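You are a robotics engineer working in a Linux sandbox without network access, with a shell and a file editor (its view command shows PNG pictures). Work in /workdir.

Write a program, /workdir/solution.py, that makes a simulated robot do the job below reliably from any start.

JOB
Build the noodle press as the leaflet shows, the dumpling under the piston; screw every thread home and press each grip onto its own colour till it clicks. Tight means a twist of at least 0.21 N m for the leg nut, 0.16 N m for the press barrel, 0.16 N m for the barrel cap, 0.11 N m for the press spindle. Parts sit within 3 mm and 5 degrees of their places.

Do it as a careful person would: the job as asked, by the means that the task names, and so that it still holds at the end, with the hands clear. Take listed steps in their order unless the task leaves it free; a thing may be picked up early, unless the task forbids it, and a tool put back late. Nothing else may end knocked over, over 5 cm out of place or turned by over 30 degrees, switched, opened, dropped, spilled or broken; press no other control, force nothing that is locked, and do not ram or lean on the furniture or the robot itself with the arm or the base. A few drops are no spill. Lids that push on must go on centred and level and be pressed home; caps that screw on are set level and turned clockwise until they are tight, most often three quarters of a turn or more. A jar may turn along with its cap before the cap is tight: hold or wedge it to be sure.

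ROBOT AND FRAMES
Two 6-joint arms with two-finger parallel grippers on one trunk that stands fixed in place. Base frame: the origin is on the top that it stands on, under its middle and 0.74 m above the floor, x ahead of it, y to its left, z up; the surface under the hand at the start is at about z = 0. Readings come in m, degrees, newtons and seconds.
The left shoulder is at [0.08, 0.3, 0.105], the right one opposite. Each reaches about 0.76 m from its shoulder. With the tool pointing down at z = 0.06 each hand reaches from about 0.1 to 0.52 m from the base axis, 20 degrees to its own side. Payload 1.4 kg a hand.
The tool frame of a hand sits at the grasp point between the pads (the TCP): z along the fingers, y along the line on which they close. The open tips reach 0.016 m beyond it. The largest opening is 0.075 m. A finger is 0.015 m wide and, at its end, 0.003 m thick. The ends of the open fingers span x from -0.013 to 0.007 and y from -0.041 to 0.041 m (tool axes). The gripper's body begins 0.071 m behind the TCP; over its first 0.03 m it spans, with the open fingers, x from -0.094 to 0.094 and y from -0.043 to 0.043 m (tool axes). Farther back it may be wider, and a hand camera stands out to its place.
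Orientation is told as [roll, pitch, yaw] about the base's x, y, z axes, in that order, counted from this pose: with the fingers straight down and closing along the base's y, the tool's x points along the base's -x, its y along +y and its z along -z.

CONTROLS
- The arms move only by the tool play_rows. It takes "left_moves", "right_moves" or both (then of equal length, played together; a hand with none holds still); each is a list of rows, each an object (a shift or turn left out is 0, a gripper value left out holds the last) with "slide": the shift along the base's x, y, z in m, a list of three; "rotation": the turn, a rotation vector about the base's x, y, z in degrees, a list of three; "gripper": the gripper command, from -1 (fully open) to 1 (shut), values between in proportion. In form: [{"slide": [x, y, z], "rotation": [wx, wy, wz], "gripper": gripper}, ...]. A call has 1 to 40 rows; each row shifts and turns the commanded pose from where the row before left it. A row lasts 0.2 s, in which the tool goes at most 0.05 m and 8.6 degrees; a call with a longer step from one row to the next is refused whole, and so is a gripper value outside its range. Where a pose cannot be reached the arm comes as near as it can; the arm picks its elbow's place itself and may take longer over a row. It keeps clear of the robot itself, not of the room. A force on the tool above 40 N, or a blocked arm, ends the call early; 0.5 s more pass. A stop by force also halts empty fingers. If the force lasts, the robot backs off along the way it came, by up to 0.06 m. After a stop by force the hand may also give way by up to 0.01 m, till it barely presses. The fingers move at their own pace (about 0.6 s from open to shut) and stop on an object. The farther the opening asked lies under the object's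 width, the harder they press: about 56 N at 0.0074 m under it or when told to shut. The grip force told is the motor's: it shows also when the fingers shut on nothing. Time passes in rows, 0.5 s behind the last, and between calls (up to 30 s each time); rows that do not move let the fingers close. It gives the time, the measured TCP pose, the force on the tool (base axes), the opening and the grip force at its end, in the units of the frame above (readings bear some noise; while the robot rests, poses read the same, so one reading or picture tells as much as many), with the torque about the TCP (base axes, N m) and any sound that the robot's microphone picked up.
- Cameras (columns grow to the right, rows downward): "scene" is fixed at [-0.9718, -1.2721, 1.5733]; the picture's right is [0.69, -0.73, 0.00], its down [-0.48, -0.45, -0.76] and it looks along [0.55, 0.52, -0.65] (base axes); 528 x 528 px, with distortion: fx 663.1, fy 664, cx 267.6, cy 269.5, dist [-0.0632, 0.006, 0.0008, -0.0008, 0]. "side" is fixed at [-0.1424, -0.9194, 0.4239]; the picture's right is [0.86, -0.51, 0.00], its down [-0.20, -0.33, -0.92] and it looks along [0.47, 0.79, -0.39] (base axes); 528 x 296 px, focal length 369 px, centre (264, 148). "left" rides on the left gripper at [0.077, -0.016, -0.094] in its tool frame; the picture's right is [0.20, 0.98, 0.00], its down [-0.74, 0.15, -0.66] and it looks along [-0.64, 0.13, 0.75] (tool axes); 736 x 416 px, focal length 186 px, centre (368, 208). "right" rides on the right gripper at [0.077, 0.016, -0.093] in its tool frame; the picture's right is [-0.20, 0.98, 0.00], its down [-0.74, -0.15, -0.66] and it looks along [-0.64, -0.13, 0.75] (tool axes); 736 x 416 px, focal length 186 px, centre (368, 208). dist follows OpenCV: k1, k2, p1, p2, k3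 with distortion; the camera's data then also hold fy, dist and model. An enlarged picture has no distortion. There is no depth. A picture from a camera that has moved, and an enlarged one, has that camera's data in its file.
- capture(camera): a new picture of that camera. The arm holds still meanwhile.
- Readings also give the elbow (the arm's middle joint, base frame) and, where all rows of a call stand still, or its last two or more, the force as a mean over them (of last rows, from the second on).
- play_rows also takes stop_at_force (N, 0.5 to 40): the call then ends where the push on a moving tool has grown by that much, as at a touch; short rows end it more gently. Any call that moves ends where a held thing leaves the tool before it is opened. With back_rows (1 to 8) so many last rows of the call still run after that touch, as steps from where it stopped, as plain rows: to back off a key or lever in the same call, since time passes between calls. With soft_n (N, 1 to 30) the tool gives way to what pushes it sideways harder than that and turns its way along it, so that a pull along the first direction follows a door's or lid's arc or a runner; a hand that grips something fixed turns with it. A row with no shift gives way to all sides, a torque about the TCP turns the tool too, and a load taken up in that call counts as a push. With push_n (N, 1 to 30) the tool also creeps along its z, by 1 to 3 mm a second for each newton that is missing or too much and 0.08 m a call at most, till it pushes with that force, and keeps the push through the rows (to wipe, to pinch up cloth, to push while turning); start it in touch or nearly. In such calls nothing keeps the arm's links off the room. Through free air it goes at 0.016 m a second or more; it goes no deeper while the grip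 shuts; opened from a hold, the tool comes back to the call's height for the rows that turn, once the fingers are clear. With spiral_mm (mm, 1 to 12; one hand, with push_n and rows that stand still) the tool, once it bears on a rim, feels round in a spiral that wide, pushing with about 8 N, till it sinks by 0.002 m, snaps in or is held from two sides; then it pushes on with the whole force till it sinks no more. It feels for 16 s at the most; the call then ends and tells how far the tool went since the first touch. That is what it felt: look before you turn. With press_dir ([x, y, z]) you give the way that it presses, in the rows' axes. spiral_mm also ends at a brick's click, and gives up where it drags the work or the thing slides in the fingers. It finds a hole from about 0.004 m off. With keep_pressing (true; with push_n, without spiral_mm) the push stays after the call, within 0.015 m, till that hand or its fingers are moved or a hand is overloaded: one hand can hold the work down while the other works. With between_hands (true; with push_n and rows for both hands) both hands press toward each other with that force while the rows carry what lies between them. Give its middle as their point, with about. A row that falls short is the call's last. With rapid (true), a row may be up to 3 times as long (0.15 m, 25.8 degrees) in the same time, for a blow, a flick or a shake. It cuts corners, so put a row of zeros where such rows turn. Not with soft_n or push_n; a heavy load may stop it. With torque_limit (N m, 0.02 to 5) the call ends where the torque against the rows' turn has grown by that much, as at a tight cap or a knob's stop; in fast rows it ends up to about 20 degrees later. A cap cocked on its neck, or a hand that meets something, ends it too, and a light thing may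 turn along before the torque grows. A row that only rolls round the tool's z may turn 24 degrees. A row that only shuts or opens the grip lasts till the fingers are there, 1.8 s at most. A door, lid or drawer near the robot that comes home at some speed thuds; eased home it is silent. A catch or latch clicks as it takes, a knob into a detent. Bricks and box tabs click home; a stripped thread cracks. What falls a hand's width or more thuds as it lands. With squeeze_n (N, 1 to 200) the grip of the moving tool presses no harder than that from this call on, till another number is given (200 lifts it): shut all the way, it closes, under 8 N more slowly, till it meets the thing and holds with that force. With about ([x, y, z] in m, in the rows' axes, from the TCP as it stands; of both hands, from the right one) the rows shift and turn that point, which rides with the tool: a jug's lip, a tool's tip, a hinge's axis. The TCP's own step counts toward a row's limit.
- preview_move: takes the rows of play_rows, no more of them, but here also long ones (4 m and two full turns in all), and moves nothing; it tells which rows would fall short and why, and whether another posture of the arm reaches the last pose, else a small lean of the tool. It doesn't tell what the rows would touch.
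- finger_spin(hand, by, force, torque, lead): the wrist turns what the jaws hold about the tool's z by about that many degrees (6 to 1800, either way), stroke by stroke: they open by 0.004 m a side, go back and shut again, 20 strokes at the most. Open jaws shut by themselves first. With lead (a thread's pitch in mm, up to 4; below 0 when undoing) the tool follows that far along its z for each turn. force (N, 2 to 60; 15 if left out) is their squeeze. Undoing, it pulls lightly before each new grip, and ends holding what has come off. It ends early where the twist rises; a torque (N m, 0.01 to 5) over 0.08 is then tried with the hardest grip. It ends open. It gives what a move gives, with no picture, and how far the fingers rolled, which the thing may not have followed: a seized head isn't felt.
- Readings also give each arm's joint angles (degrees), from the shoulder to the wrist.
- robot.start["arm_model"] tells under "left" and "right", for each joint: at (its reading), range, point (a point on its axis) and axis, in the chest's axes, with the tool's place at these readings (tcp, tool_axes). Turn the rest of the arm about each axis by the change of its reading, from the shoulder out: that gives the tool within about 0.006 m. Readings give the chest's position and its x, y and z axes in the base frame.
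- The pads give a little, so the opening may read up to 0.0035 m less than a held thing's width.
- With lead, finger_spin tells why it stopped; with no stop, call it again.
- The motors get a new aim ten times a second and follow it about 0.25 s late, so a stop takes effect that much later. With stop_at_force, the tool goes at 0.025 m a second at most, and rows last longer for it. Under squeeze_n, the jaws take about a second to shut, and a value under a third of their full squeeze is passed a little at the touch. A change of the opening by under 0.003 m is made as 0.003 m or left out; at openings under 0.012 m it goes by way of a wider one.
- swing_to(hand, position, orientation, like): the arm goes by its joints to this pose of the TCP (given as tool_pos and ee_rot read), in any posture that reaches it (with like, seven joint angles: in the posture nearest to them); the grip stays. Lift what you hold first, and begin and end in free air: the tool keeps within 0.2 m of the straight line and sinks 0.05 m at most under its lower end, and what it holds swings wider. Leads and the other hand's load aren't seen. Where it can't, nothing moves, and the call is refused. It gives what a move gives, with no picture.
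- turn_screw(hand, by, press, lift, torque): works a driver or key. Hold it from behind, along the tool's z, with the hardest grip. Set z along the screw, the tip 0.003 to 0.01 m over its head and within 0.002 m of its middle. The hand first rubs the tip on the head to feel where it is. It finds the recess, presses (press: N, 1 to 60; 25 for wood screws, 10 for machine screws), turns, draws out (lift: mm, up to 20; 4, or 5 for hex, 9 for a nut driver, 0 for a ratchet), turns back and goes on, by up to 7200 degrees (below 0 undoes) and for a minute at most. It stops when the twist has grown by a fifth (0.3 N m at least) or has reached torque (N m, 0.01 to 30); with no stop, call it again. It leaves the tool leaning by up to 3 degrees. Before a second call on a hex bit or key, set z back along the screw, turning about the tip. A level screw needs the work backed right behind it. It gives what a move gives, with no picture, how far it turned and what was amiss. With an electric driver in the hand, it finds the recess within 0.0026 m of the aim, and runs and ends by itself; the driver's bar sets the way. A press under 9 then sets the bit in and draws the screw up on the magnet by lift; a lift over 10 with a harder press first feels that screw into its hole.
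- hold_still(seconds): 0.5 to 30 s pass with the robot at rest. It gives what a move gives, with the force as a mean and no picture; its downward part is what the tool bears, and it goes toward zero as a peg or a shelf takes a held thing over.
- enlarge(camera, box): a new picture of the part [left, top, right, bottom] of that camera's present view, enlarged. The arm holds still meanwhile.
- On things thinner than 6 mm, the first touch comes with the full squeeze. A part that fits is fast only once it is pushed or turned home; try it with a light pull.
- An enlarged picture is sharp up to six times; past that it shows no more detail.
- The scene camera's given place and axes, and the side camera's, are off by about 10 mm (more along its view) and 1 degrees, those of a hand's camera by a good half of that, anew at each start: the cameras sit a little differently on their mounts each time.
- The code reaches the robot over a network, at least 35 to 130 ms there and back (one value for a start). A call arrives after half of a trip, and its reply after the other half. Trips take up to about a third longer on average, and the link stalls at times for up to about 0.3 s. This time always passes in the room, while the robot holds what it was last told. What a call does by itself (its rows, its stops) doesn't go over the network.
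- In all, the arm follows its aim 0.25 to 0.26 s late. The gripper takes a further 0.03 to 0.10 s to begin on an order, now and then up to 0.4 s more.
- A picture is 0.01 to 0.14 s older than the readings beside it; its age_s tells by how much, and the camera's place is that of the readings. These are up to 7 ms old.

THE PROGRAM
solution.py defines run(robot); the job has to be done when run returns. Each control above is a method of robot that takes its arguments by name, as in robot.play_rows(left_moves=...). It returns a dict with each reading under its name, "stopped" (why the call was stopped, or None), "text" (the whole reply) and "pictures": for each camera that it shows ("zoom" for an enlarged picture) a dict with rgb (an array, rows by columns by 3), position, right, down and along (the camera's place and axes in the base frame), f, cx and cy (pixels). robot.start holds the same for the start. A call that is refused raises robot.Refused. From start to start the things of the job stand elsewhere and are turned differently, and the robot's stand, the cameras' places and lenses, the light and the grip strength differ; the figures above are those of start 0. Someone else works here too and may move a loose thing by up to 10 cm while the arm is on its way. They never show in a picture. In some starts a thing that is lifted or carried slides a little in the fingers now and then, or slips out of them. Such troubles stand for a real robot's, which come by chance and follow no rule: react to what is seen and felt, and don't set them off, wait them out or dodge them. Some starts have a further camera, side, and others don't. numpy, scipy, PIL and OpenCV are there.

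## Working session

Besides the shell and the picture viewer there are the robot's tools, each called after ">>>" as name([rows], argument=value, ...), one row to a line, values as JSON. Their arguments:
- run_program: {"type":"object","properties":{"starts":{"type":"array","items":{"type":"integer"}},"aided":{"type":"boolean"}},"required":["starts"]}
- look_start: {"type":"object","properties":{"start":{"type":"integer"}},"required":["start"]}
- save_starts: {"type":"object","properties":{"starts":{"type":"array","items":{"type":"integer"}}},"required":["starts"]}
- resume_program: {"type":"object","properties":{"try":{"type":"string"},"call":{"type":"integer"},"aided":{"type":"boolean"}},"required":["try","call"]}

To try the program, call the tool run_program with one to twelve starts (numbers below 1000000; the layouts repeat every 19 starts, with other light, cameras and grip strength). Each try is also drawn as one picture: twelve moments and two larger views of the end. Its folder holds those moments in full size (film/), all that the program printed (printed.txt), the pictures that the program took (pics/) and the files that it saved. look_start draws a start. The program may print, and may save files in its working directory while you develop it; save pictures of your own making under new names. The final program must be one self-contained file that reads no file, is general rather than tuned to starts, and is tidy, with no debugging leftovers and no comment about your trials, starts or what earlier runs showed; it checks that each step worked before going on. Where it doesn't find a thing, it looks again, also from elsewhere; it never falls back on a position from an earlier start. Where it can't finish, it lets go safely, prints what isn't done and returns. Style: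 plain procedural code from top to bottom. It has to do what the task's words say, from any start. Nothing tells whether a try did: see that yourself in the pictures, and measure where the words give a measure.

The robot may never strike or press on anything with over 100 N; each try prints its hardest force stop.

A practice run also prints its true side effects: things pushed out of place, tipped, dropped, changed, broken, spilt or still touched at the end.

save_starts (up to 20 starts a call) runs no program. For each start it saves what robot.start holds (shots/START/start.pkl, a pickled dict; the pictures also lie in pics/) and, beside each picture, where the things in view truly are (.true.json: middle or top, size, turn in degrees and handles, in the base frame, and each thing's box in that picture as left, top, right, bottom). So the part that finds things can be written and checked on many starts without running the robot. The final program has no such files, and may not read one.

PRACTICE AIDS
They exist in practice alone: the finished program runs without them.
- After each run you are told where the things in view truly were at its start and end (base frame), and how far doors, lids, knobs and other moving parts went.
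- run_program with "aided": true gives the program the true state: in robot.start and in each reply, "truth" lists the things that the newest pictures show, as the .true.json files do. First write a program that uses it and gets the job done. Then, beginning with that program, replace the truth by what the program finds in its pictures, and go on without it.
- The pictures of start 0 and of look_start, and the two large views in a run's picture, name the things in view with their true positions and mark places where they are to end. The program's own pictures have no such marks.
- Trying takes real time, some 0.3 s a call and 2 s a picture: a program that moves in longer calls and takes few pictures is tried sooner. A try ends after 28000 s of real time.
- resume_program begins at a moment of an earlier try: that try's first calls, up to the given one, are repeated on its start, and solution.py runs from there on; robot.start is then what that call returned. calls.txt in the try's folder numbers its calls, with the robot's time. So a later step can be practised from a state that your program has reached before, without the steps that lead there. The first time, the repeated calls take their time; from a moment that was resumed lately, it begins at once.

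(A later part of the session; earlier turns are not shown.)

```bash
cd /workdir && cat src/p5_motion.py src/p1_arm.py
```

```text
# ---------------------------------------------------------------- moving

TRAVEL_ROOM = 0.018
FRICTION = np.array([0.05, 0.15, 0.15, 0.6, 0.38, 0.55]) * DEG
rig = {}


class Trouble(Exception):
    """A step did not go as planned."""


def read_tool(reply, side):
    axes = Rotation.from_euler("xyz", reply[side + "_ee_rot"], degrees=True).as_matrix()
    return pose(reply[side + "_tool_pos"] - ROOT[side], axes) @ DOWNWARD


def note_reading(reply):
    for side in SIDES:
        arms[side]["gap"] = reply[side + "_finger_gap"]
        arms[side]["grip"] = reply[side + "_finger_force"]
        arms[side]["force"] = np.array(reply[side + "_wrist_force"])
        arms[side]["torque"] = np.array(reply[side + "_ft_torque"])
        note_joints(side, solve_chain(read_tool(reply, side)))


def start_afresh(side):
    """At the start and after a stop, the motors are told to stay where they are."""
    arm = arms[side]
    arm.update({"told": arm["joints"], "aim": arm["joints"], "way": 0.0})


def order(control, **arguments):
    """Calls one of the robot's controls, and notices when a part has left a hand."""
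    try:
        reply = getattr(rig["robot"], control)(**arguments)
    except rig["robot"].Refused as refusal:
        raise Trouble(str(refusal)) from None
    for sound in re.findall("snap|click|pop", str(reply.get("heard"))):
        rig["clicked"] = sound != "pop"
    if "left_tool_pos" in reply:
        note_reading(reply)
        reply["stopped"] = reply["stopped"] or ("out of reach" if "out of reach" in reply["text"] else None)
        for side in SIDES:
            stopped = reply["stopped"] if side + "_moves" in arguments else None
            if stopped:
                start_afresh(side)
            for name in held_by(side):
                if arms[side]["gap"] < arms[side]["least gap"] or "left the tool" in str(stopped):
                    lose(name)
                    raise Trouble("it slipped out of the hand")
    return reply


def lose(name):
    """Forgets a part, but for where it was last."""
    rig["last seen"][name] = where(name)
    if belief["parent"][name] not in SIDES:
        rig["last rest"][name] = belief["parent"][name], belief["value"][name]
    del parts[name]


def held_by(side):
    return [name for name in parts if belief["parent"][name] == side]


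def rows_along(tools):
    return [{"slide": (last[:3, 3] - first[:3, 3]).tolist(),
             "rotation": (turn_vector(last[:3, :3] @ first[:3, :3].T) / DEG).tolist()} for first, last in zip(tools, tools[1:])]


def tell_motors(side, joints, touch=False):
    """The poses, from the last one told, that take the joints through these readings in spite of their friction.

    A miss of the last aim, the more so after a long way through free air, shows where the command truly stands.
    """
    arm = arms[side]
    gain, limit = 1 - 0.65 * np.exp(-arm["way"] / (25 * DEG)), 0.1 * DEG * (arm["way"] > 0) + 0.03 * arm["way"]
    told = arm["told"] - np.clip(gain * (arm["aim"] - arm["joints"]), -limit, limit)
    steps, leads = np.diff(np.vstack([arm["joints"], joints]), axis=0), [np.zeros(6)]
    for step in steps:
        leads.append(np.clip(leads[-1] + step / (0.12 * DEG), -1, 1))
    commands = np.vstack([told, joints + FRICTION * leads[1:]])
    arm.update({"told": commands[-1], "aim": joints[-1], "way": 0.0 if touch else length(steps).sum()})
    return chain(commands)[:, 6]


def rows_through(tools, pace):
    """Rows along a fine path of poses, at that share of the full speed, easing in and out."""
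    steps = twist_of(inverse(tools[:-1]) @ tools[1:])
    efforts = np.r_[0, np.cumsum(np.maximum(length(steps[:, :3]) / 0.048, length(steps[:, 3:]) / (8.3 * DEG)) + 1e-9)]
    count = int(np.ceil(efforts[-1] / pace + (1 if efforts[-1] > 0.6 * pace else 0)))
    shares = np.r_[0.5, np.ones(count - 2), 0.5] if count > 1 else np.ones(1)
    marks = np.interp(np.cumsum(shares) / shares.sum() * efforts[-1], efforts, np.arange(len(tools)))
    indices = np.minimum(marks.astype(int), len(steps) - 1)
    return rows_along([tools[0], *tools[indices] @ nudge((marks - indices)[:, None] * steps[indices])])


def grip_row(gap):
    return {"gripper": float(np.clip(1 - 2 * gap / WIDEST, -1, 1))}


def play(side, joints, pace=1.0, gap=None, touch=False, **options):
    """Sets the fingers' gap, if given, and sends the arm through these joint readings; tells why it was stopped."""
    if np.isnan(joints).any():
        return "out of reach"
    rows = rows_through(tell_motors(side, np.atleast_2d(joints), touch), pace) + [{"slide": [0, 0, 0]}]
    rows = rows if gap is None else [grip_row(gap)] + rows
    for first in range(0, len(rows), 40):
        stopped = order("play_rows", **{side + "_moves": rows[first:first + 40]}, rapid=bool(pace > 1), **options)["stopped"]
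        if stopped and re.search("force|blocked", stopped):
            raise Trouble("the hand met something")
        if stopped:
            return stopped
    return None


def slide_to(side, tool, pace=0.5, **options):
    """Takes the tool straight to a true pose."""
    return play(side, joints_for(side, between(where(side), tool, np.linspace(0, 1, 13)[1:])), pace, **options)


def set_gap(side, gap, **options):
    return order("play_rows", **{side + "_moves": [grip_row(gap)]}, **options)


def room_from_robot(side, joints, balls):
    """How far balls in the tool's frame are from the arms' feet and from their own arm, as the robot reckons it."""
    frames, across = chain(joints), np.r_[ROOT[OTHER[side]] - ROOT[side], 0]
    hand, room = moved_balls(frames[:, 6], balls), np.full(len(joints), 1.0)
    fixed = np.vstack([FOOT_BALLS, FOOT_BALLS + across, ARM_BALLS[0] + across])
    body = np.concatenate([np.broadcast_to(fixed, (len(joints), *fixed.shape)), moved_balls(frames[:, 0], ARM_BALLS[0]),
                           moved_balls(frames[:, 1], ARM_BALLS[1][:3])], axis=1)
    for ball in np.moveaxis(body, 1, 0):
        near = length(ball[:, :3] - apply(frames[:, 6], (0, 0, -0.07))) < 0.24
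        gaps = length(hand[near, :, :3] - ball[near, None, :3]) - hand[near, :, 3] - ball[near, 3:]
        room[near] = np.minimum(room[near], gaps.min(axis=1))
    return np.maximum(room - 4 * MM, room / 3)


def clearance(side, joints, gap, load=None, skip=()):
    """The least distance between the arm, with a load of balls in its tool's frame, and all but the skipped parts or arm."""
    reachable = joint_room(joints) > 0
    result = np.full(reachable.shape, -1.0)
    if not reachable.any():
        return result
    balls = arm_balls(side, joints[reachable], gap, links=(3, 2, 1))
    hand = hand_balls(gap)
    if load is not None:
        balls = np.concatenate([moved_balls(true_chain(side, joints[reachable])[:, 6], load), balls], axis=1)
    centres, radii = balls[..., :3], balls[..., 3]
    wall = where("leaflet")[0, 3] + 0.19 if "leaflet" in parts else 0.45 + 0.55 * centres[..., 2]
    gaps = np.minimum(centres[..., 2] - rig["floor"], wall - centres[..., 0])
    for ball in rig["unseen"]:
        gaps = np.minimum(gaps, length(centres - ball[:3]) - ball[3])
    for name, model in parts.items():
        if name not in skip and belief["parent"][name] != side:
            frame = where(name)
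            near = length(centres - apply(frame, model["middle"])) < model["radius"] + radii + 0.035
            if near.any():
                gaps[near] = np.minimum(gaps[near], distance_to(model, apply(inverse(frame), centres[near])))
    other = arm_balls(OTHER[side], arms[OTHER[side]]["joints"], arms[OTHER[side]]["gap"])
    other = other[(other[:, 3] > 0.004) & (OTHER[side] not in skip)]
    for ball in other[(length(other[:, None, :3] - centres[:, ::8].reshape(-1, 3)) < 0.2).any(axis=1)]:
        gaps = np.minimum(gaps, length(centres - ball[:3]) - ball[3] - 0.02)
    own = room_from_robot(side, joints[reachable], hand if load is None else np.vstack([hand, load]))
    result[reachable] = np.minimum(np.minimum((gaps - radii).min(axis=1), own), 0.035)
    return result


def near_the_robot(tools):
    return length(tools[:, None, :2, 3] - [ROOT["left"][:2], ROOT["right"][:2], (0, 0)]).min() < 0.21


def refused_rows(side, joints):
    """The steps between these joint readings at which the robot, which keeps clear of itself, would fall short."""
    if not near_the_robot(true_chain(side, joints)[:, 6]):
        return []
    text = order("preview_move", **{side + "_moves": rows_along(chain(joints)[:, 6])})["text"]
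    refused = re.search(r"fall short: row ([\d, ]+)", text)
    return [int(row) for row in re.findall(r"\d+", refused.group(1))] if refused else []


def load_balls(name, in_hand):
    samples = np.vstack(parts[name]["edges"])[::8, :3]
    points = apply(in_hand, np.vstack([parts[name]["corners"][::2], samples]))
    return np.c_[points, np.zeros(len(points))]


def load_of(side):
    return load_balls(held_by(side)[0], belief["value"][held_by(side)[0]]) if held_by(side) else None


def joint_line(first, last):
    return np.linspace(first, last, 2 + int(length((last - first) * [1, 1, 1, 0.6, 0.6, 0.4]) / 0.025))


def room_at(side, joints):
    """The clearance of the arm with its present grip and load."""
    return clearance(side, np.clip(joints, JOINT_LOW + 1e-3, JOINT_HIGH - 1e-3), arms[side]["gap"], load_of(side))


def way_out(side, joints, wanted=0.7 * TRAVEL_ROOM):
    """Joint readings close by, with more room, that the arm can go to straight from these."""
    for _ in range(3):
        room = room_at(side, joints[None])[0]
        if room > wanted:
            return
        twists = chance.normal(size=(200, 6)) * [0.012, 0.008, 0.012, 0.15, 0.15, 0.05] + [0, 0, -0.022, 0, 0, 0]
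        ends = joints_for(side, true_chain(side, joints)[6] @ nudge(twists))
        ends, turns = ends[joint_room(ends) > DEG], length(twists[joint_room(ends) > DEG, 3:])
        rooms = room_at(side, np.linspace(joints, ends, 8)[1:])
        worth = np.where(rooms.min(axis=0) > min(room, 3 * MM) - MM, rooms[-1] + 2 * rooms.min(axis=0) - 0.02 * turns, -1)
        if not len(ends) or worth.max() == -1:
            return
        joints = ends[worth.argmax()]
        yield joints


def get_clear(side):
    for joints in way_out(side, arms[side]["joints"]):
        play(side, joint_line(arms[side]["joints"], joints)[1:], 0.5)


def free_ways(side, start, goal, detours, room=TRAVEL_ROOM):
    """Ways to the goal that touch nothing known, as their corners in joint readings; they are grown from both ends."""
    ends = np.array([start, goal])
    slack = room_at(side, ends) - MM

    def free(first, last):
        joints = joint_line(first, last)
        needed = np.minimum(room, (slack + 0.03 * length(joints[:, None] - ends)).min(axis=1))
        return all((room_at(side, joints[some]) >= needed[some]).all() for some in (slice(None, None, 5), slice(None)))

    if free(start, goal):
        yield [start, goal]
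    vias = chance.normal(size=(4 * detours, 6)) * [0.25, 0.35, 0.35, 0.4, 0.3, 0.3] + [0, -0.3, -0.1, 0, 0, 0]
    vias = vias * chance.uniform(0.2, 1.5, (len(vias), 1)) + start + (goal - start) * chance.uniform(-0.1, 1.1, (len(vias), 1))
    vias = vias[(joint_room(vias) > 4 * DEG) & (room_at(side, vias) > room + 0.005)]
    trees = [[start]], [[goal]]
    for via in vias[np.argsort(length(vias - start) + length(vias - goal))][:detours]:
        joined = []
        for tree in trees:
            nearest = tree[:1] + sorted(tree[1:], key=lambda way: length(way[-1] - via) + len(way))[:3]
            grown = next(([way + [via]] for way in nearest if len(way) < 4 and free(way[-1], via)), [])
            tree += grown
            joined += grown
        if len(joined) == 2:
            yield joined[0] + joined[1][-2::-1]


def ways_to(side, goal):
    """The straight way if it is free, then ways that first leave and last enter any narrow place."""
    start = arms[side]["joints"]
    yield from free_ways(side, start, goal, 0)
    for wanted, room in TRAVEL_ROOM * np.array([(0.7, 1), (1.7, 0.8), (1.7, 0.6)]):
        out, into = [start, *way_out(side, start, wanted)], [goal, *way_out(side, goal, wanted)]
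        for _, corners in zip(range(8), free_ways(side, out[-1], into[-1], 120, room)):
            yield out[:-1] + corners + into[-2::-1]


def steps_along(corners):
    """A way in as many steps as a preview takes."""
    count = min(12, 36 // (len(corners) - 1))
    return np.vstack([corners[0], *(np.linspace(*leg, 1 + count)[1:] for leg in zip(corners, corners[1:]))])


def permitted(side, tools, gap):
    """Whether the robot would let the hand go to these poses."""
    if not near_the_robot(tools):
        return True
    if abs(arms[side]["gap"] - gap) > 2 * MM and not held_by(side):
        set_gap(side, gap, squeeze_n=200)
    park(OTHER[side])
    goals = joints_for(side, tools)
    steps = steps_along(next(ways_to(side, goals[0]), [arms[side]["joints"], goals[0]]))
    return max(refused_rows(side, np.vstack([steps, goals[1:]])), default=0) < len(steps) - 1


def travel(side, goal):
    """Takes the arm around all known things to these joint readings; tells whether it arrived."""
    for corners in ways_to(side, goal) if joint_room(goal) > 0 else ():
        if not refused_rows(side, steps_along(corners)):
            legs = zip(corners, corners[1:])
            stopped = any(play(side, joint_line(*leg)[1:], 0.75 if held_by(side) else 1.0) for leg in legs)
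            return not stopped and length(arms[side]["joints"] - goal) < 6 * DEG
    return False


def come_to(side, tool):
    """Travels to a true pose in a narrow place, the last of the way slowly; tells whether it arrived."""
    goal = joints_for(side, tool)
    way = [goal, *way_out(side, goal)] if joint_room(goal) > 0 else [goal]
    return travel(side, way.pop()) and not any(
        play(side, joint_line(arms[side]["joints"], joints)[1:], 0.4) for joints in way[::-1])
"""Builds the noodle press of the leaflet with two arms and their hand cameras.

One Kalman filter holds the arms' calibration and the pose of every part. It is fed by
fitting the parts' edges in the hand cameras' pictures. Lengths are in m, angles in radians.
"""

import re

import cv2
import numpy as np
from scipy.spatial import ConvexHull
from scipy.spatial.transform import Rotation

DEG = np.pi / 180
MM = 0.001
UP = np.array([0.0, 0.0, 1.0])
SIDES = ("left", "right")
OTHER = {"left": "right", "right": "left"}
chance = np.random.default_rng(1)


# ---------------------------------------------------------------- poses

def turn(vector):
    return Rotation.from_rotvec(vector).as_matrix()


def turn_vector(axes):
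    return Rotation.from_matrix(axes).as_rotvec()


def pose(position=(0, 0, 0), axes=np.eye(3)):
    position = np.asarray(position, float)
    frame = np.zeros(np.broadcast_shapes(position.shape[:-1], axes.shape[:-2]) + (4, 4))
    frame[..., :3, :3], frame[..., :3, 3], frame[..., 3, 3] = axes, position, 1
    return frame


def spin(axis, angle):
    """The turn about the x, y or z axis (0, 1, 2) as a pose."""
    frame = np.zeros(np.shape(angle) + (4, 4)) + np.eye(4)
    a, b = (axis + 1) % 3, (axis + 2) % 3
    frame[..., a, a] = frame[..., b, b] = np.cos(angle)
    frame[..., b, a], frame[..., a, b] = np.sin(angle), -np.sin(angle)
    return frame


def raised(height):
    return pose(np.multiply.outer(height, UP))


def inverse(frame):
    axes = np.swapaxes(frame[..., :3, :3], -1, -2)
    return pose(-(axes @ frame[..., :3, 3:])[..., 0], axes)


def apply(frame, points):
    points = np.asarray(points, float)
    shift = frame[..., None, :3, 3] if points.ndim > 1 else frame[..., :3, 3]
    return points @ np.swapaxes(frame[..., :3, :3], -1, -2) + shift


def nudge(twist):
    return pose(twist[..., :3], turn(twist[..., 3:]))


def twist_of(frame):
    return np.concatenate([frame[..., :3, 3], turn_vector(frame[..., :3, :3])], axis=-1)


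def adjoint(frame):
    """Carries a small motion given in the frame's own axes over to its parent's."""
    result = np.zeros((6, 6))
    result[:3, :3] = result[3:, 3:] = frame[:3, :3]
    result[:3, 3:] = np.cross(frame[:3, 3], frame[:3, :3].T).T
    return result


def between(first, last, shares):
    """Poses on the straight way from one pose to another."""
    return first @ nudge(np.multiply.outer(shares, twist_of(inverse(first) @ last)))


def length(vectors):
    return np.linalg.norm(vectors, axis=-1)


def lean(frame):
    return np.arccos(np.clip(frame[..., 2, 2], -1, 1))


def heading(frame):
    return np.arctan2(frame[..., 1, 0], frame[..., 0, 0])


# ---------------------------------------------------------------- the arms as they are drawn

ROOT = {"left": np.array([0.06, 0.3, 0.105]), "right": np.array([0.06, -0.3, 0.105])}
LINKS = np.array([[0, 0, 0], [0.02, 0, 0], [0, 0, 0.264], [0.245, 0, 0.06], [0, 0, -0.074], [0, 0, 0]])
LINK_MASS = np.array([0, 1.4, 0.95, 0.4, 0.35, 0.6])
LINK_MIDDLE = np.array([[0, 0, 0], [0, 0, 0.132], [0.13, 0, 0.05], [0, 0, -0.06], [0, 0, -0.01], [0, 0, -0.07]])
JOINT_AXIS = (2, 1, 1, 1, 0, 2)
JOINT_LOW = np.array([-170, -86, -65, -176, -72, -116]) * DEG
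JOINT_HIGH = np.array([170, 116, 83, -3, 72, 116]) * DEG
DOWNWARD = spin(1, np.pi)
WRIST_TO_TOOL = pose([-0.044, 0, -0.1663]) @ DOWNWARD
WIDEST = 0.075


def chain(joints):
    """The six links' frames and the tool's, seen from the arm's root."""
    frames = [np.eye(4)]
    for index in range(6):
        frames.append(frames[-1] @ pose(LINKS[index]) @ spin(JOINT_AXIS[index], joints[..., index]))
    return np.stack(frames[1:] + [frames[-1] @ WRIST_TO_TOOL], axis=-3)


def solve_chain(tool):
    """The joint angles for tool poses seen from the arm's root; the arm is stretched toward those that are too far."""
    wrist = tool @ inverse(WRIST_TO_TOOL)
    swing = np.arctan2(wrist[..., 1, 3], wrist[..., 0, 3])
    local = spin(2, -swing) @ wrist
    pitch = np.arctan2(local[..., 0, 2], local[..., 2, 2])
    tilt = -np.arcsin(np.clip(local[..., 1, 2], -1, 1))
    roll = np.arctan2(local[..., 1, 0], local[..., 1, 1])
    out = local[..., 0, 3] - LINKS[1, 0] - LINKS[4, 2] * np.sin(pitch)
    up = local[..., 2, 3] - LINKS[4, 2] * np.cos(pitch)
    upper, fore = LINKS[2, 2], length(LINKS[3])
    span = np.clip(np.hypot(out, up), 0.05, upper + fore - 1e-6)
    shoulder = np.arctan2(out, up) - np.arccos((upper**2 + span**2 - fore**2) / (2 * upper * span))
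    elbow = np.arccos((span**2 - upper**2 - fore**2) / (2 * upper * fore)) - np.arctan2(LINKS[3, 0], LINKS[3, 2])
    return np.stack([swing, shoulder, elbow, pitch - shoulder - elbow, tilt, roll], axis=-1)


def joint_room(joints):
    """How far the nearest joint is from its stop; below zero for what can't be reached."""
    return np.nan_to_num(np.minimum(joints - JOINT_LOW, JOINT_HIGH - joints).min(axis=-1), nan=-9.0)


def gravity_torques(joints):
    frames = chain(joints)[..., :6, :, :]
    middles = (frames[..., :3, :3] @ LINK_MIDDLE[..., None])[..., 0] + frames[..., :3, 3]
    torques = []
    for index, axis in enumerate(JOINT_AXIS):
        lever = LINK_MASS[index:] @ (middles[..., index:, :] - frames[..., index, None, :3, 3])
        torques.append((np.cross(lever, -9.81 * UP) * frames[..., index, :3, axis]).sum(axis=-1))
    return np.stack(torques, axis=-1)


def camera_mount(side):
    mirror = 1 if side == "left" else -1
    right, along = np.array([0.2028 * mirror, 0.9792, 0]), np.array([-0.6428, 0.1332 * mirror, 0.7544])
    axes = Rotation.from_matrix(np.c_[right, np.cross(along, right), along]).as_matrix()
    return pose([0.0775, -0.016 * mirror, -0.093], axes)
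```

```bash
cd /workdir && cat src/p7_handling.py
```

```text
# ---------------------------------------------------------------- taking and setting down

OPENING = 14 * MM
SEEN = 0.45
BULK = hand_balls(0.02)[::2]
GRASPS = {  # pads' place (x, y) and heights on the part, width, directions, side tilt, dislike
    "dish": [((0, 48.5), (19,), 4, (0,), -33, 0)],
    "leg": [((0, 0), (52, 60), 14, (0,), 0, 0)],
    "plate": [((0, 0), (18.5, 21), 62, range(0, 120, 15), 0, 0), ((0, 52), (9, 11), 26, (90, 270), 0, 1)],
    "nut": [((0, 0), (10.5, 12), 27, (0,), 0, 0)],
    "die": [((0, 0), (15, 17), 54, (0,), 0, 0)],
    "barrel": [((0, 0), (36, 48, 62, 72), 55, (0,), 0, 0)],
    "dumpling": [((0, 0), (22, 31), 42, (0,), 0, -0.3)],
    "piston": [((0, 0), (25, 27), 16, (0,), 0, 0)],
    "cap": [((0, 0), (22, 24), 31, (0,), 0, 0), ((0, 0), (10,), 62, (0,), 0, 0.3)],
    "spindle": [((0, 0), (56,), 16, (0, 180), 0, 0)],
}
GIRTHS = {  # the heights and widths at which a part that is tipped over can be held from any side
    "leg": ((52, 14), (62, 14), (34, 14), (12, 14), (86, 8)), "nut": ((9, 27), (6, 27)), "die": ((7.5, 54),),
    "barrel": ((48, 55), (64, 55), (32, 55)), "dumpling": ((18, 42),), "piston": ((5, 48), (22, 16)),
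    "cap": ((6.5, 62), (20, 31)), "spindle": ((28, 12), (14, 12), (42, 12)),
    "red grip": ((17, 20.6), (10, 20.6)), "green grip": ((17, 20.6), (10, 20.6))}
LENGTHS = {"nut": 14, "red grip": 28, "green grip": 28}


def grasps_of(entries):
    """The tool's poses in the part's frame, the widths between the pads, and how little each is liked."""
    tools, widths, dislikes = [], [], []
    tilts = np.arange(-30, 80, 7.5)
    for place, heights, width, yaws, side_tilt, dislike in entries:
        for rank, height in enumerate(heights):
            for yaw in yaws:
                tools.append(pose(np.array([*place, height]) * MM) @ spin(2, yaw * DEG) @ spin(0, side_tilt * DEG)
                             @ spin(1, -tilts * DEG) @ DOWNWARD @ pose(-PAD))
                widths.append(np.full(len(tilts), width * MM))
                dislikes.append(dislike + 0.3 * rank + np.abs(tilts) / 60)
    return np.concatenate(tools), np.concatenate(widths), np.concatenate(dislikes)


def grasps_all_round(name):
    """The same for a part that is tipped over."""
    tools, widths, dislikes = [], [], []
    tilts = np.arange(-180, 180, 7.5)
    for shy in (0, 2.5, 5):
        hand = raised(shy * MM) @ DOWNWARD @ pose(-PAD)
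        for rank, (height, width) in enumerate(GIRTHS[kind_of(name)]):
            for yaw in (90, 270) if name == "spindle" else (0,):
                tools.append(raised(height * MM) @ spin(2, yaw * DEG) @ spin(1, -tilts * DEG) @ hand)
                widths.append(np.full(len(tilts), width * MM))
                dislikes.append(0.2 * rank + shy / 8 + np.abs(tilts - 60) / 120)
        if kind_of(name) in LENGTHS:
            tools.append(raised(LENGTHS[kind_of(name)] / 2 * MM) @ spin(0, np.array([90, -90]) * DEG) @ hand)
            widths.append(np.full(2, LENGTHS[kind_of(name)] * MM))
            dislikes.append(np.full(2, 0.6 + shy / 8))
    return np.concatenate(tools), np.concatenate(widths), np.concatenate(dislikes)


def likenesses(name):
    """The turns that leave a part as it was."""
    turns = spin(2, np.arange(0, 360, 360 / (SHAPES[kind_of(name)]["repeats"] or 24)) * DEG)
    return np.concatenate([turns, turns @ raised(36 * MM) @ DOWNWARD]) if name == "dumpling" else turns


def height_over_table(tools, balls):
    return (tools[..., 2, :3] @ balls[:, :3].T + tools[..., 2, 3:] - balls[:, 3]).min(axis=-1)


def strain(side, tools):
    """How awkward tool poses are for an arm; infinite where it can't take them."""
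    joints = joints_for(side, tools, roughly=True)
    room, reach = joint_room(joints), length(tools[..., :2, 3] - ROOT[side][:2])
    cost = np.exp(-np.maximum(room, 0) / (8 * DEG)) + 0.25 * joints[..., 5] ** 2 + 0.8 * joints[..., 4] ** 2
    cost += (np.maximum(np.abs(joints[..., 2] - 7 * DEG) - 45 * DEG, 0) / (20 * DEG)) ** 2 + (np.maximum(reach - 0.35, 0) / 0.12) ** 2
    return np.where((room > 1.5 * DEG) & (height_over_table(tools, BULK) > -3 * MM), cost, np.inf)


def drawn_back(tools, distance):
    return tools @ raised(-distance)


def back_off_distance(name, grasp):
    """How far the open hand has to go back along its fingers to be clear of the part."""
    return np.clip(0.028 - apply(inverse(grasp), parts[name]["corners"])[:, 2].min(), 0.035, 0.07)


def path_cost(side, tools):
    """The strain of the worst of the poses along the first axis."""
    return strain(side, tools).max(axis=0)


def open_gap(width):
    return np.clip(width + OPENING, 24 * MM, WIDEST)


def release_gap(name, width):
    """The barrel leaves the fingers little room to open."""
    return min(width + (4.5 if name in ("dumpling", "piston") else 11) * MM, WIDEST)


def lift_of(name):
    return 0.04 if belief["parent"][name] else 0.025


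def pick_poses(name, tools):
    return np.array([tools, drawn_back(tools, 0.025), drawn_back(tools, 0.05), raised(lift_of(name)) @ tools])


def place_poses(tools, frames, rise, sweep):
    """The tool where it sets a part down, as it then draws back or turns the part, and where it came from."""
    after = [frames @ spin(2, -share * sweep) @ inverse(frames) @ tools if sweep else drawn_back(tools, 0.04 * share)
             for share in (0.5, 1)]
    return np.array([tools, *after, raised(rise) @ tools])


def screening(side, paths):
    """What each path (the poses along the first axis) costs because the spindle's other pin blocks the camera's view."""
    if "spindle" not in rig["done"]:
        return 0.0
    sight = apply(paths, np.linspace(belief["value"][side + " camera"][:3, 3], 2 * PAD, 15)[:10])
    pins = apply(where("spindle"), [(x * MM, 0, 0.075) for x in PIN_X.values()])
    return 1.5 * (length(sight[..., None, :] - pins) < 0.022).any(axis=(0, 2, 3))


def crowding(side, paths, gap, skip=()):
    """What each path costs for lack of room; infinite where the arm would touch."""
    room = clearance(side, joints_for(side, paths), gap, skip=[OTHER[side], *skip])
    cost = np.exp(-room.min(axis=0) / (1.5 * MM)) + np.exp(-room[-1] / (8 * MM)) + screening(side, paths)
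    return np.where(room.min(axis=0) > 0.7 * MM, cost, np.inf)


def plan_move(name, goals, rise, sweep=0.0, sides=SIDES):
    """The cheapest arm and grasp, as a tool pose in the part's frame, that takes the part to one of the goals."""
    upright = lean(where(name) @ likenesses(name)).min() < 25 * DEG and lean(goals).min() < 25 * DEG
    all_round = kind_of(name) in GIRTHS and not (upright and kind_of(name) in GRASPS)
    grasps, widths, dislikes = grasps_all_round(name) if all_round else grasps_of(GRASPS[kind_of(name)])
    dislikes += rig["unrest"] * chance.random(len(dislikes))
    turned_grasps = likenesses(name)[None] @ grasps[:, None]
    picks = pick_poses(name, where(name) @ turned_grasps)
    places = place_poses(goals[None] @ grasps[:, None], goals[None], rise, sweep)
    best = {"cost": np.inf}
    for side in sides:
        pick_costs, place_costs = 0.5 * path_cost(side, picks), path_cost(side, places)
        pick_costs += rig["unrest"] * (chance.random(pick_costs.shape[1]) + chance.random())
        bounds = pick_costs.min(axis=1) + place_costs.min(axis=1) + dislikes
        for number in np.argsort(bounds):
            if not bounds[number] < best["cost"] - 0.3:
                break
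            gap, ways = open_gap(widths[number]), np.argsort(place_costs[number])[:12]
            pick_costs[number] += crowding(side, picks[:3, number], gap)
            if pick_costs[number].min() == np.inf:
                continue
            cramped = crowding(side, places[:, number, ways], release_gap(name, widths[number]), [name])
            place_cost = (place_costs[number, ways] + cramped).min()
            costs = pick_costs[number] + place_cost + dislikes[number]
            for way in np.argsort(costs):
                if costs[way] < best["cost"] and permitted(side, picks[2::-1, number, way], gap + 4 * MM):
                    best = {"side": side, "grasp": turned_grasps[number, way], "width": widths[number], "gap": gap,
                            "cost": costs[way], "placing": place_cost + dislikes[number]}
    return best if best["cost"] < np.inf else None


def crooked_grasps(side, name, straight, gap):
    """Bends these grasps a little, round by round, to find room for the hand; tells the best with what they are worth."""
    limits = np.array([5 * MM, 0, 2 * MM, 28 * DEG, 4 * DEG, 28 * DEG])
    skews = chance.uniform(-1, 1, (len(straight), 6))
    for _ in range(3):
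        grasps = straight @ pose(PAD) @ nudge(skews * limits) @ pose(-PAD)
        paths = pick_poses(name, where(name) @ grasps)[:3]
        kept = np.flatnonzero(path_cost(side, paths) < np.inf)[:800]
        if not len(kept):
            return
        room = clearance(side, joints_for(side, paths[:, kept]), gap, skip=[OTHER[side]]).min(axis=0)
        worth = np.minimum(room / MM, 2.5) - 0.7 * length(skews[kept]) ** 2
        yield worth.max(), grasps[kept[worth.argmax()]]
        chosen = np.repeat(kept[np.argsort(-worth)[:20]], 20)
        straight, skews = straight[chosen], np.clip(skews[chosen] + 0.25 * chance.normal(size=(len(chosen), 6)), -1, 1)


def plan_rescue(name):
    """Any grasp at all that gets hold of an awkwardly lying part."""
    grasps, widths, _ = grasps_all_round(name) if kind_of(name) in GIRTHS else grasps_of(GRASPS[kind_of(name)])
    plans = []
    for side in SIDES:
        for width in np.unique(widths):
            straight = chance.choice(likenesses(name), 12000) @ chance.choice(grasps[widths == width], 12000)
            gap = min(width + chance.uniform(6, 12) * MM, WIDEST)
            plans += [{"side": side, "grasp": grasp, "width": width, "gap": gap, "cost": chance.random() * rig["unrest"] - worth,
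                       "crooked": True} for worth, grasp in crooked_grasps(side, name, straight, gap) if worth > -4]
    for plan in sorted(plans, key=lambda one: one["cost"]):
        if permitted(plan["side"], pick_poses(name, where(name) @ plan["grasp"])[2::-1], plan["gap"] + 4 * MM):
            return plan
    raise Trouble("no grasp was found")


def settle(side, tool, near=0.5 * MM):
    """Brings the tool to a true pose close by, making up for the joints' friction."""
    for _ in range(3):
        miss = twist_of(inverse(where(side)) @ tool)
        if length(miss[:3]) < near and length(miss[3:]) < near / 0.08:
            return
        play(side, joints_for(side, tool), 0.5)


def inspect(side, *names, around=None):
    """Fits the named parts, and others that show, in a close-up; tells how well the named ones matched."""
    picture = close_up(side, np.vstack([corners_of(name) for name in names]) if around is None else around, 1.5)
    matches = track_all(picture, dict.fromkeys(names)) if picture else {}
    return [matches.get(name) or 0.0 for name in names]


def fresh_view(first, name):
    """Takes the first arm's camera, or else the other's, to a fresh view of the part; tells which, if any."""
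    points = apply(where(name), np.vstack(parts[name]["edges"])[::3, :3])
    steep = (68, 90) if belief["parent"][name] == "barrel" and name != "cap" else (25, 85)
    nearest = 0.11 + max(rig["floor"] - middle_of(name)[2], 0)
    for side, farthest in ((first, nearest + 0.11), (first, nearest + 0.2), (OTHER[first], nearest + 0.2)):
        park(OTHER[side])
        choices = np.vstack([viewpoints(side, middle_of(name), (nearest, farthest), steep) for _ in range(2)])
        choices = choices[np.argsort(length(choices - arms[side]["joints"]))[:50]]
        eyes = (true_chain(side, choices)[:, 6] @ belief["value"][side + " camera"])[:, :3, 3]
        shown = np.array([np.mean(~hidden_by_parts(eye, points)) for eye in eyes])
        for index in np.argsort(-shown / (1 + 0.15 * length(choices - arms[side]["joints"])))[:3]:
            if travel(side, choices[index]):
                return side
    return None


def look_from_elsewhere(side, name):
    """Tells how well the part matches in a fresh view."""
    side = fresh_view(side, name)
    return inspect(side, belief["parent"][name] or name, name, around=corners_of(name))[1] if side else 0.0


def confirm(side, name):
    """Makes sure that a part which the hand has let go of shows where it is believed to be."""
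    if inspect(side, belief["parent"][name] or name, name, around=corners_of(name))[1] > SEEN:
        return
    withdraw(side)
    for slack in (1, 3):
        doubt(name, slack * spread(1, 1, 1.5, 2))
        if look_from_elsewhere(side, name) > SEEN:
            return
    lose(name)
    raise Trouble("it is not where it was put")


def wrong_way_round(side, name):
    """Whether a close-up shows that the part lies the other way round; the belief then follows."""
    picture = close_up(side, corners_of(name), 1.9) if name != "dumpling" else None
    if picture is None:
        return False
    scores = []
    for _ in range(2):
        result = fit_loosely(name, picture, spread(2.5, 2.5, 2, 2)) or {"match": 0, "extent": 0}
        edges = result["extent"] * max(result["match"] - 0.35, 0)
        scores.append(pin_colours(picture, where(name)) if name == "spindle" else edges)
        turn_round(name)
    if scores[1] < (scores[0] + 0.35 if name == "spindle" else 1.07 * scores[0] + 1):
        return False
    turn_round(name)
    loosen(name, spread(2.5, 2.5, 2, 2))
    track(name, picture)
    return True


def grip_part(side, name, plan):
    """Shuts the hand on the part; on the dumpling so lightly that it keeps no dent."""
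    squeeze, squash, slack = (4.5, 6, 6) if name == "dumpling" else (200, 1.5, 4)
    set_gap(side, 0, squeeze_n=squeeze)
    if name == "dumpling":
        order("hold_still", seconds=0.5)
    if abs(arms[side]["gap"] - plan["width"] + squash * MM) > slack * MM:
        doubt(name, spread(3, 1, 1, 3))
        raise Trouble("the fingers did not close on it")
    doubt(name, np.array([0.5 * MM, 2 * MM, 0.5 * MM, 1.5 * DEG, 1 * DEG, 2 * DEG]), plan["grasp"] @ pose(PAD))
    rig["last rest"][name] = belief["parent"][name], belief["value"][name]
    attach(name, side)
    gap = arms[side]["gap"]
    arms[side].update({"held width": plan["width"], "least gap": max(0.35 * plan["width"], min(gap - 4.5 * MM, 0.75 * gap))})


def note_squared(side, name, grasp):
    """Takes in that the pads have centred the part between them, and have squared it up if its sides are flat."""
    flat = (0.25 if kind_of(name) == "leg" else 1.5) * DEG
    if name not in ("dish", "dumpling"):
        constrain(name, side, inverse(grasp), np.array([0.1, 0.3 * MM, 0.1, flat, 1, flat]), grasp @ pose(PAD))


def play_in_hand(name):
    """By how many mm a part may slide along itself in the hand and still look much the same."""
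    return 2.5 if kind_of(name) == "leg" else 0.25


def check_held(side, name, match):
    """Makes sure that the part shows in the hand, if need be where it has slid or swung to."""
    for _ in range(2):
        if match > SEEN - 0.1:
            return
        loosen(name, np.array([8 * MM, 1 * MM, 8 * MM, 2 * DEG, 25 * DEG, 2 * DEG]))
        match = inspect(side, name)[0]
    if match < SEEN:
        raise Trouble("it does not show in the hand")


def approach(name, plan):
    """Brings the open hand before the part and makes sure that the part is still there."""
    side, grasp = plan["side"], plan["grasp"]
    back = back_off_distance(name, grasp)
    park(OTHER[side])
    set_gap(side, plan["gap"], squeeze_n=200)
    while back > 0.02 and strain(side, drawn_back(where(name) @ grasp, back)) == np.inf:
        back -= 0.005
    if not travel(side, joints_for(side, drawn_back(where(name) @ grasp, back))):
        raise Trouble("the way to it is blocked")
    look_round(side, LOOSE_PARTS)
    if name in parts and inspect(side, name)[0] < 0.4:
        lose(name)
    if name not in parts or length(miss_of(side, drawn_back(where(name) @ grasp, back))[:3]) > 0.02:
        raise Trouble("it is no longer where it was")
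    if (name in rig["last seen"] or "grip" in name) and wrong_way_round(side, name):
        raise Trouble("it lies the other way round")
    path = pick_poses(name, where(name) @ grasp)[2::-1]
    if clearance(side, joints_for(side, path), plan["gap"], skip=[name, OTHER[side]]).min() < (-5 if "crooked" in plan else -1.5) * MM:
        raise Trouble("something is in the hand's way")
    if not permitted(side, path, plan["gap"]):
        raise Trouble("the hand would come too near the robot's body")
    settle(side, drawn_back(where(name) @ grasp, back), 1.5 * MM)


def holds_fast(side):
    """Pulls lightly, and tells whether the held part has caught in its thread."""
    heights = []
    for _ in range(3):
        slide_to(side, raised(2.5 * MM) @ where(side), 0.1, touch=True)
        heights.append(where(side)[2, 3])
    if heights[-1] - heights[0] > 3 * MM:
        return False
    slide_to(side, raised(-1 * MM) @ where(side), 0.1, touch=True)
    return True


def take(name, plan):
    """Picks the part up as planned."""
    side, grasp, lift = plan["side"], plan["grasp"], lift_of(name)
    approach(name, plan)
    if slide_to(side, drawn_back(where(name) @ grasp, 0.008), 0.4) or length(arms[side]["force"]) > 18:
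        raise Trouble("the hand met something")
    inspect(side, name)
    slide_to(side, where(name) @ grasp, 0.2)
    settle(side, where(name) @ grasp, 0.8 * MM)
    grip_part(side, name, plan)
    holder, rest = rig["last rest"][name]
    if kind_of(name) in THREADS and holder in rig["done"] and holds_fast(side):
        let_go(side, name, holder)
        believe(name, raised(rest[2, 3]) @ spin(2, heading(rest)), spread(0.3, 2, 0.3, 3), holder)
        raise Trouble("it is fast in its thread already")
    inspect(side, name)
    lifted = raised(lift) @ where(side)
    upward = "crooked" not in plan and permitted(side, lifted[None], arms[side]["gap"])
    slide_to(side, lifted if upward else raised(3 * MM) @ drawn_back(where(side), 0.045), 0.3)
    if "crooked" in plan:
        loosen(name, spread(2, 2, 10, 10))
    else:
        doubt(name, spread(0.3, play_in_hand(name), 0.7, 0.7))
        note_squared(side, name, grasp)
    check_held(side, name, inspect(side, name)[0])


def reachable_goals(side, name, goals, rise, sweep=0.0):
    """The numbers of the goals to which the held part can be taken, the handiest first."""
    places = place_poses(tool_for(name, goals), goals, rise, sweep)
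    costs = path_cost(side, places) + screening(side, places) + rig["unrest"] * chance.random(len(goals))
    ways = np.argsort(costs)[:24]
    room = clearance(side, joints_for(side, places[:, ways]), arms[side]["gap"] + 0.006).min(axis=0)
    costs = np.where(room > -1.5 * MM, costs[ways] + np.exp(-room.clip(-0.01) / (1.5 * MM)), np.inf)
    return ways[np.argsort(costs)[:np.isfinite(costs).sum()]]


def hover(side, name, goals, rise, sweep=0.0):
    """Carries the held part to that height over the best of the goals and tells which."""
    for way in reachable_goals(side, name, goals, rise, sweep)[:3]:
        if travel(side, joints_for(side, raised(rise) @ tool_for(name, goals[way]))):
            doubt(name, spread(0.2, play_in_hand(name), 0.5, 0.5))
            return way
    raise Trouble("its place can't be reached with this grasp")


def tool_for(name, frame):
    """The tool's pose that puts the held part at this one."""
    return frame @ inverse(belief["value"][name])


def miss_of(name, frame):
    """What the part lacks of being at this pose, along and about the pose's axes."""
    return twist_of(inverse(frame) @ where(name))


def let_go(side, name, holder):
    """Opens the hand; the part stays with the holder, or on the table."""
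    attach(name, holder)
    set_gap(side, release_gap(name, arms[side]["held width"]))


def draw_back(side, back=0.04):
    """Takes the hand back along its fingers, and on till it has room."""
    while back > 0.005 and strain(side, drawn_back(where(side), back)) == np.inf:
        back -= 0.005
    slide_to(side, drawn_back(where(side), back), 0.5)
    get_clear(side)


def lower(side, name, frame):
    """Lowers the held part till it is at that pose or sits on something, or till the camera is about to."""
    for _ in range(12):
        above = (where(name) - frame)[2, 3]
        step = min(above + 1.2 * MM, 4.5 * MM)
        if height_over_table(where(side), CAMERA_BALLS) < step - 2 * MM:
            return
        slide_to(side, raised(-step) @ where(side), 0.1, touch=True)
        if above < 3.3 * MM or above - (where(name) - frame)[2, 3] < 0.3 * step:
            return


def withdraw(side):
    """Takes a hand away from whatever it is near."""
    if held_by(side):
        for _ in range(4):
            if room_at(side, arms[side]["joints"][None])[0] < 4 * MM:
                slide_to(side, raised(0.015) @ where(side), 0.3)
        get_clear(side)
    elif room_at(side, arms[side]["joints"][None])[0] < 0.7 * TRAVEL_ROOM or arms[side]["grip"] > 2:
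        set_gap(side, min(arms[side]["gap"] + 0.012, WIDEST))
        draw_back(side)


def free_places(name, sides):
    """Bare places for the part, no nearer to the table's ends than things have stood; the handiest for these arms first."""
    cells = np.stack(np.meshgrid(np.arange(0.06, 0.44, 0.02), np.arange(*rig["table span"], 0.02), 0), axis=-1).reshape(-1, 3)
    room = np.min([distance_to(model, apply(inverse(where(other)), cells + 0.005 * UP))
                   for other, model in parts.items() if other != name], axis=0)
    room = np.minimum(room, length(cells - where("base")[:3, 3]) - 0.125) - parts[name]["radius"]
    on_mat = (length(cells[:, None] - rig["mat"]) < parts[name]["radius"] + 0.012).sum(axis=1) > 2
    reaches = np.array([length((cells - ROOT[side])[:, :2]) for side in sides])
    costs = np.square(np.maximum(reaches - 0.26, 0.2 - reaches).clip(0) / 0.12).sum(axis=0) + 2 * np.exp(-room / 0.025)
    costs += chance.uniform(0, 0.3, len(cells))
    usable = np.flatnonzero((room > 0.015) & ~on_mat)
    return cells[usable[np.argsort(costs[usable])]]


def come_to_rest(name, frame):
    """The pose in which a part comes to lie that is let go on the table at this one."""
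    rests = spin(0, np.array(TIPS[kind_of(name)]) * DEG)[:, None] @ likenesses(name)
    top = max(rests[..., 2, :3].reshape(-1, 3) @ frame[:3, :3].T, key=lambda direction: direction[2])
    rocked = Rotation.align_vectors(UP, top)[0].as_matrix() @ frame[:3, :3]
    return pose(apply(frame, parts[name]["middle"]) * [1, 1, 0]) @ on_table(name, pose(axes=rocked))


def set_down(side, name, frames):
    """Sets the held part down on the table at the best of these poses."""
    frame = frames[hover(side, name, frames, 0.02)]
    inspect(side, name)
    slide_to(side, tool_for(name, raised(5 * MM) @ frame), 0.3)
    lower(side, name, frame)
    let_go(side, name, None)
    draw_back(side)
    believe(name, come_to_rest(name, where(name)), FIXED)
    loosen(name, spread(2.5, 0.3, 0.3, 3))
    confirm(side, name)


def put_aside(side, name):
    """Sets the held part down on a bare place: in a way that it can rest if the hand allows that, else as it is held."""
    places = pose(free_places(name, [side])[:24:4])[:, None]
    rests = np.concatenate([frame @ likenesses(name) for _, frame in resting_poses(name, True)])
    as_held = spin(2, np.arange(0, 360, 15) * DEG) @ on_table(name, pose(axes=where(name)[:3, :3]))
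    for poses, height in ((rests, 0), (rests, 6), (as_held, 0), (as_held, 6), (rests, 20), (as_held, 20), (as_held, 50)):
        frames = (raised(height * MM) @ places @ poses).reshape(-1, 4, 4)
        if len(reachable_goals(side, name, frames, 0.02)):
            break
    set_down(side, name, frames)
```

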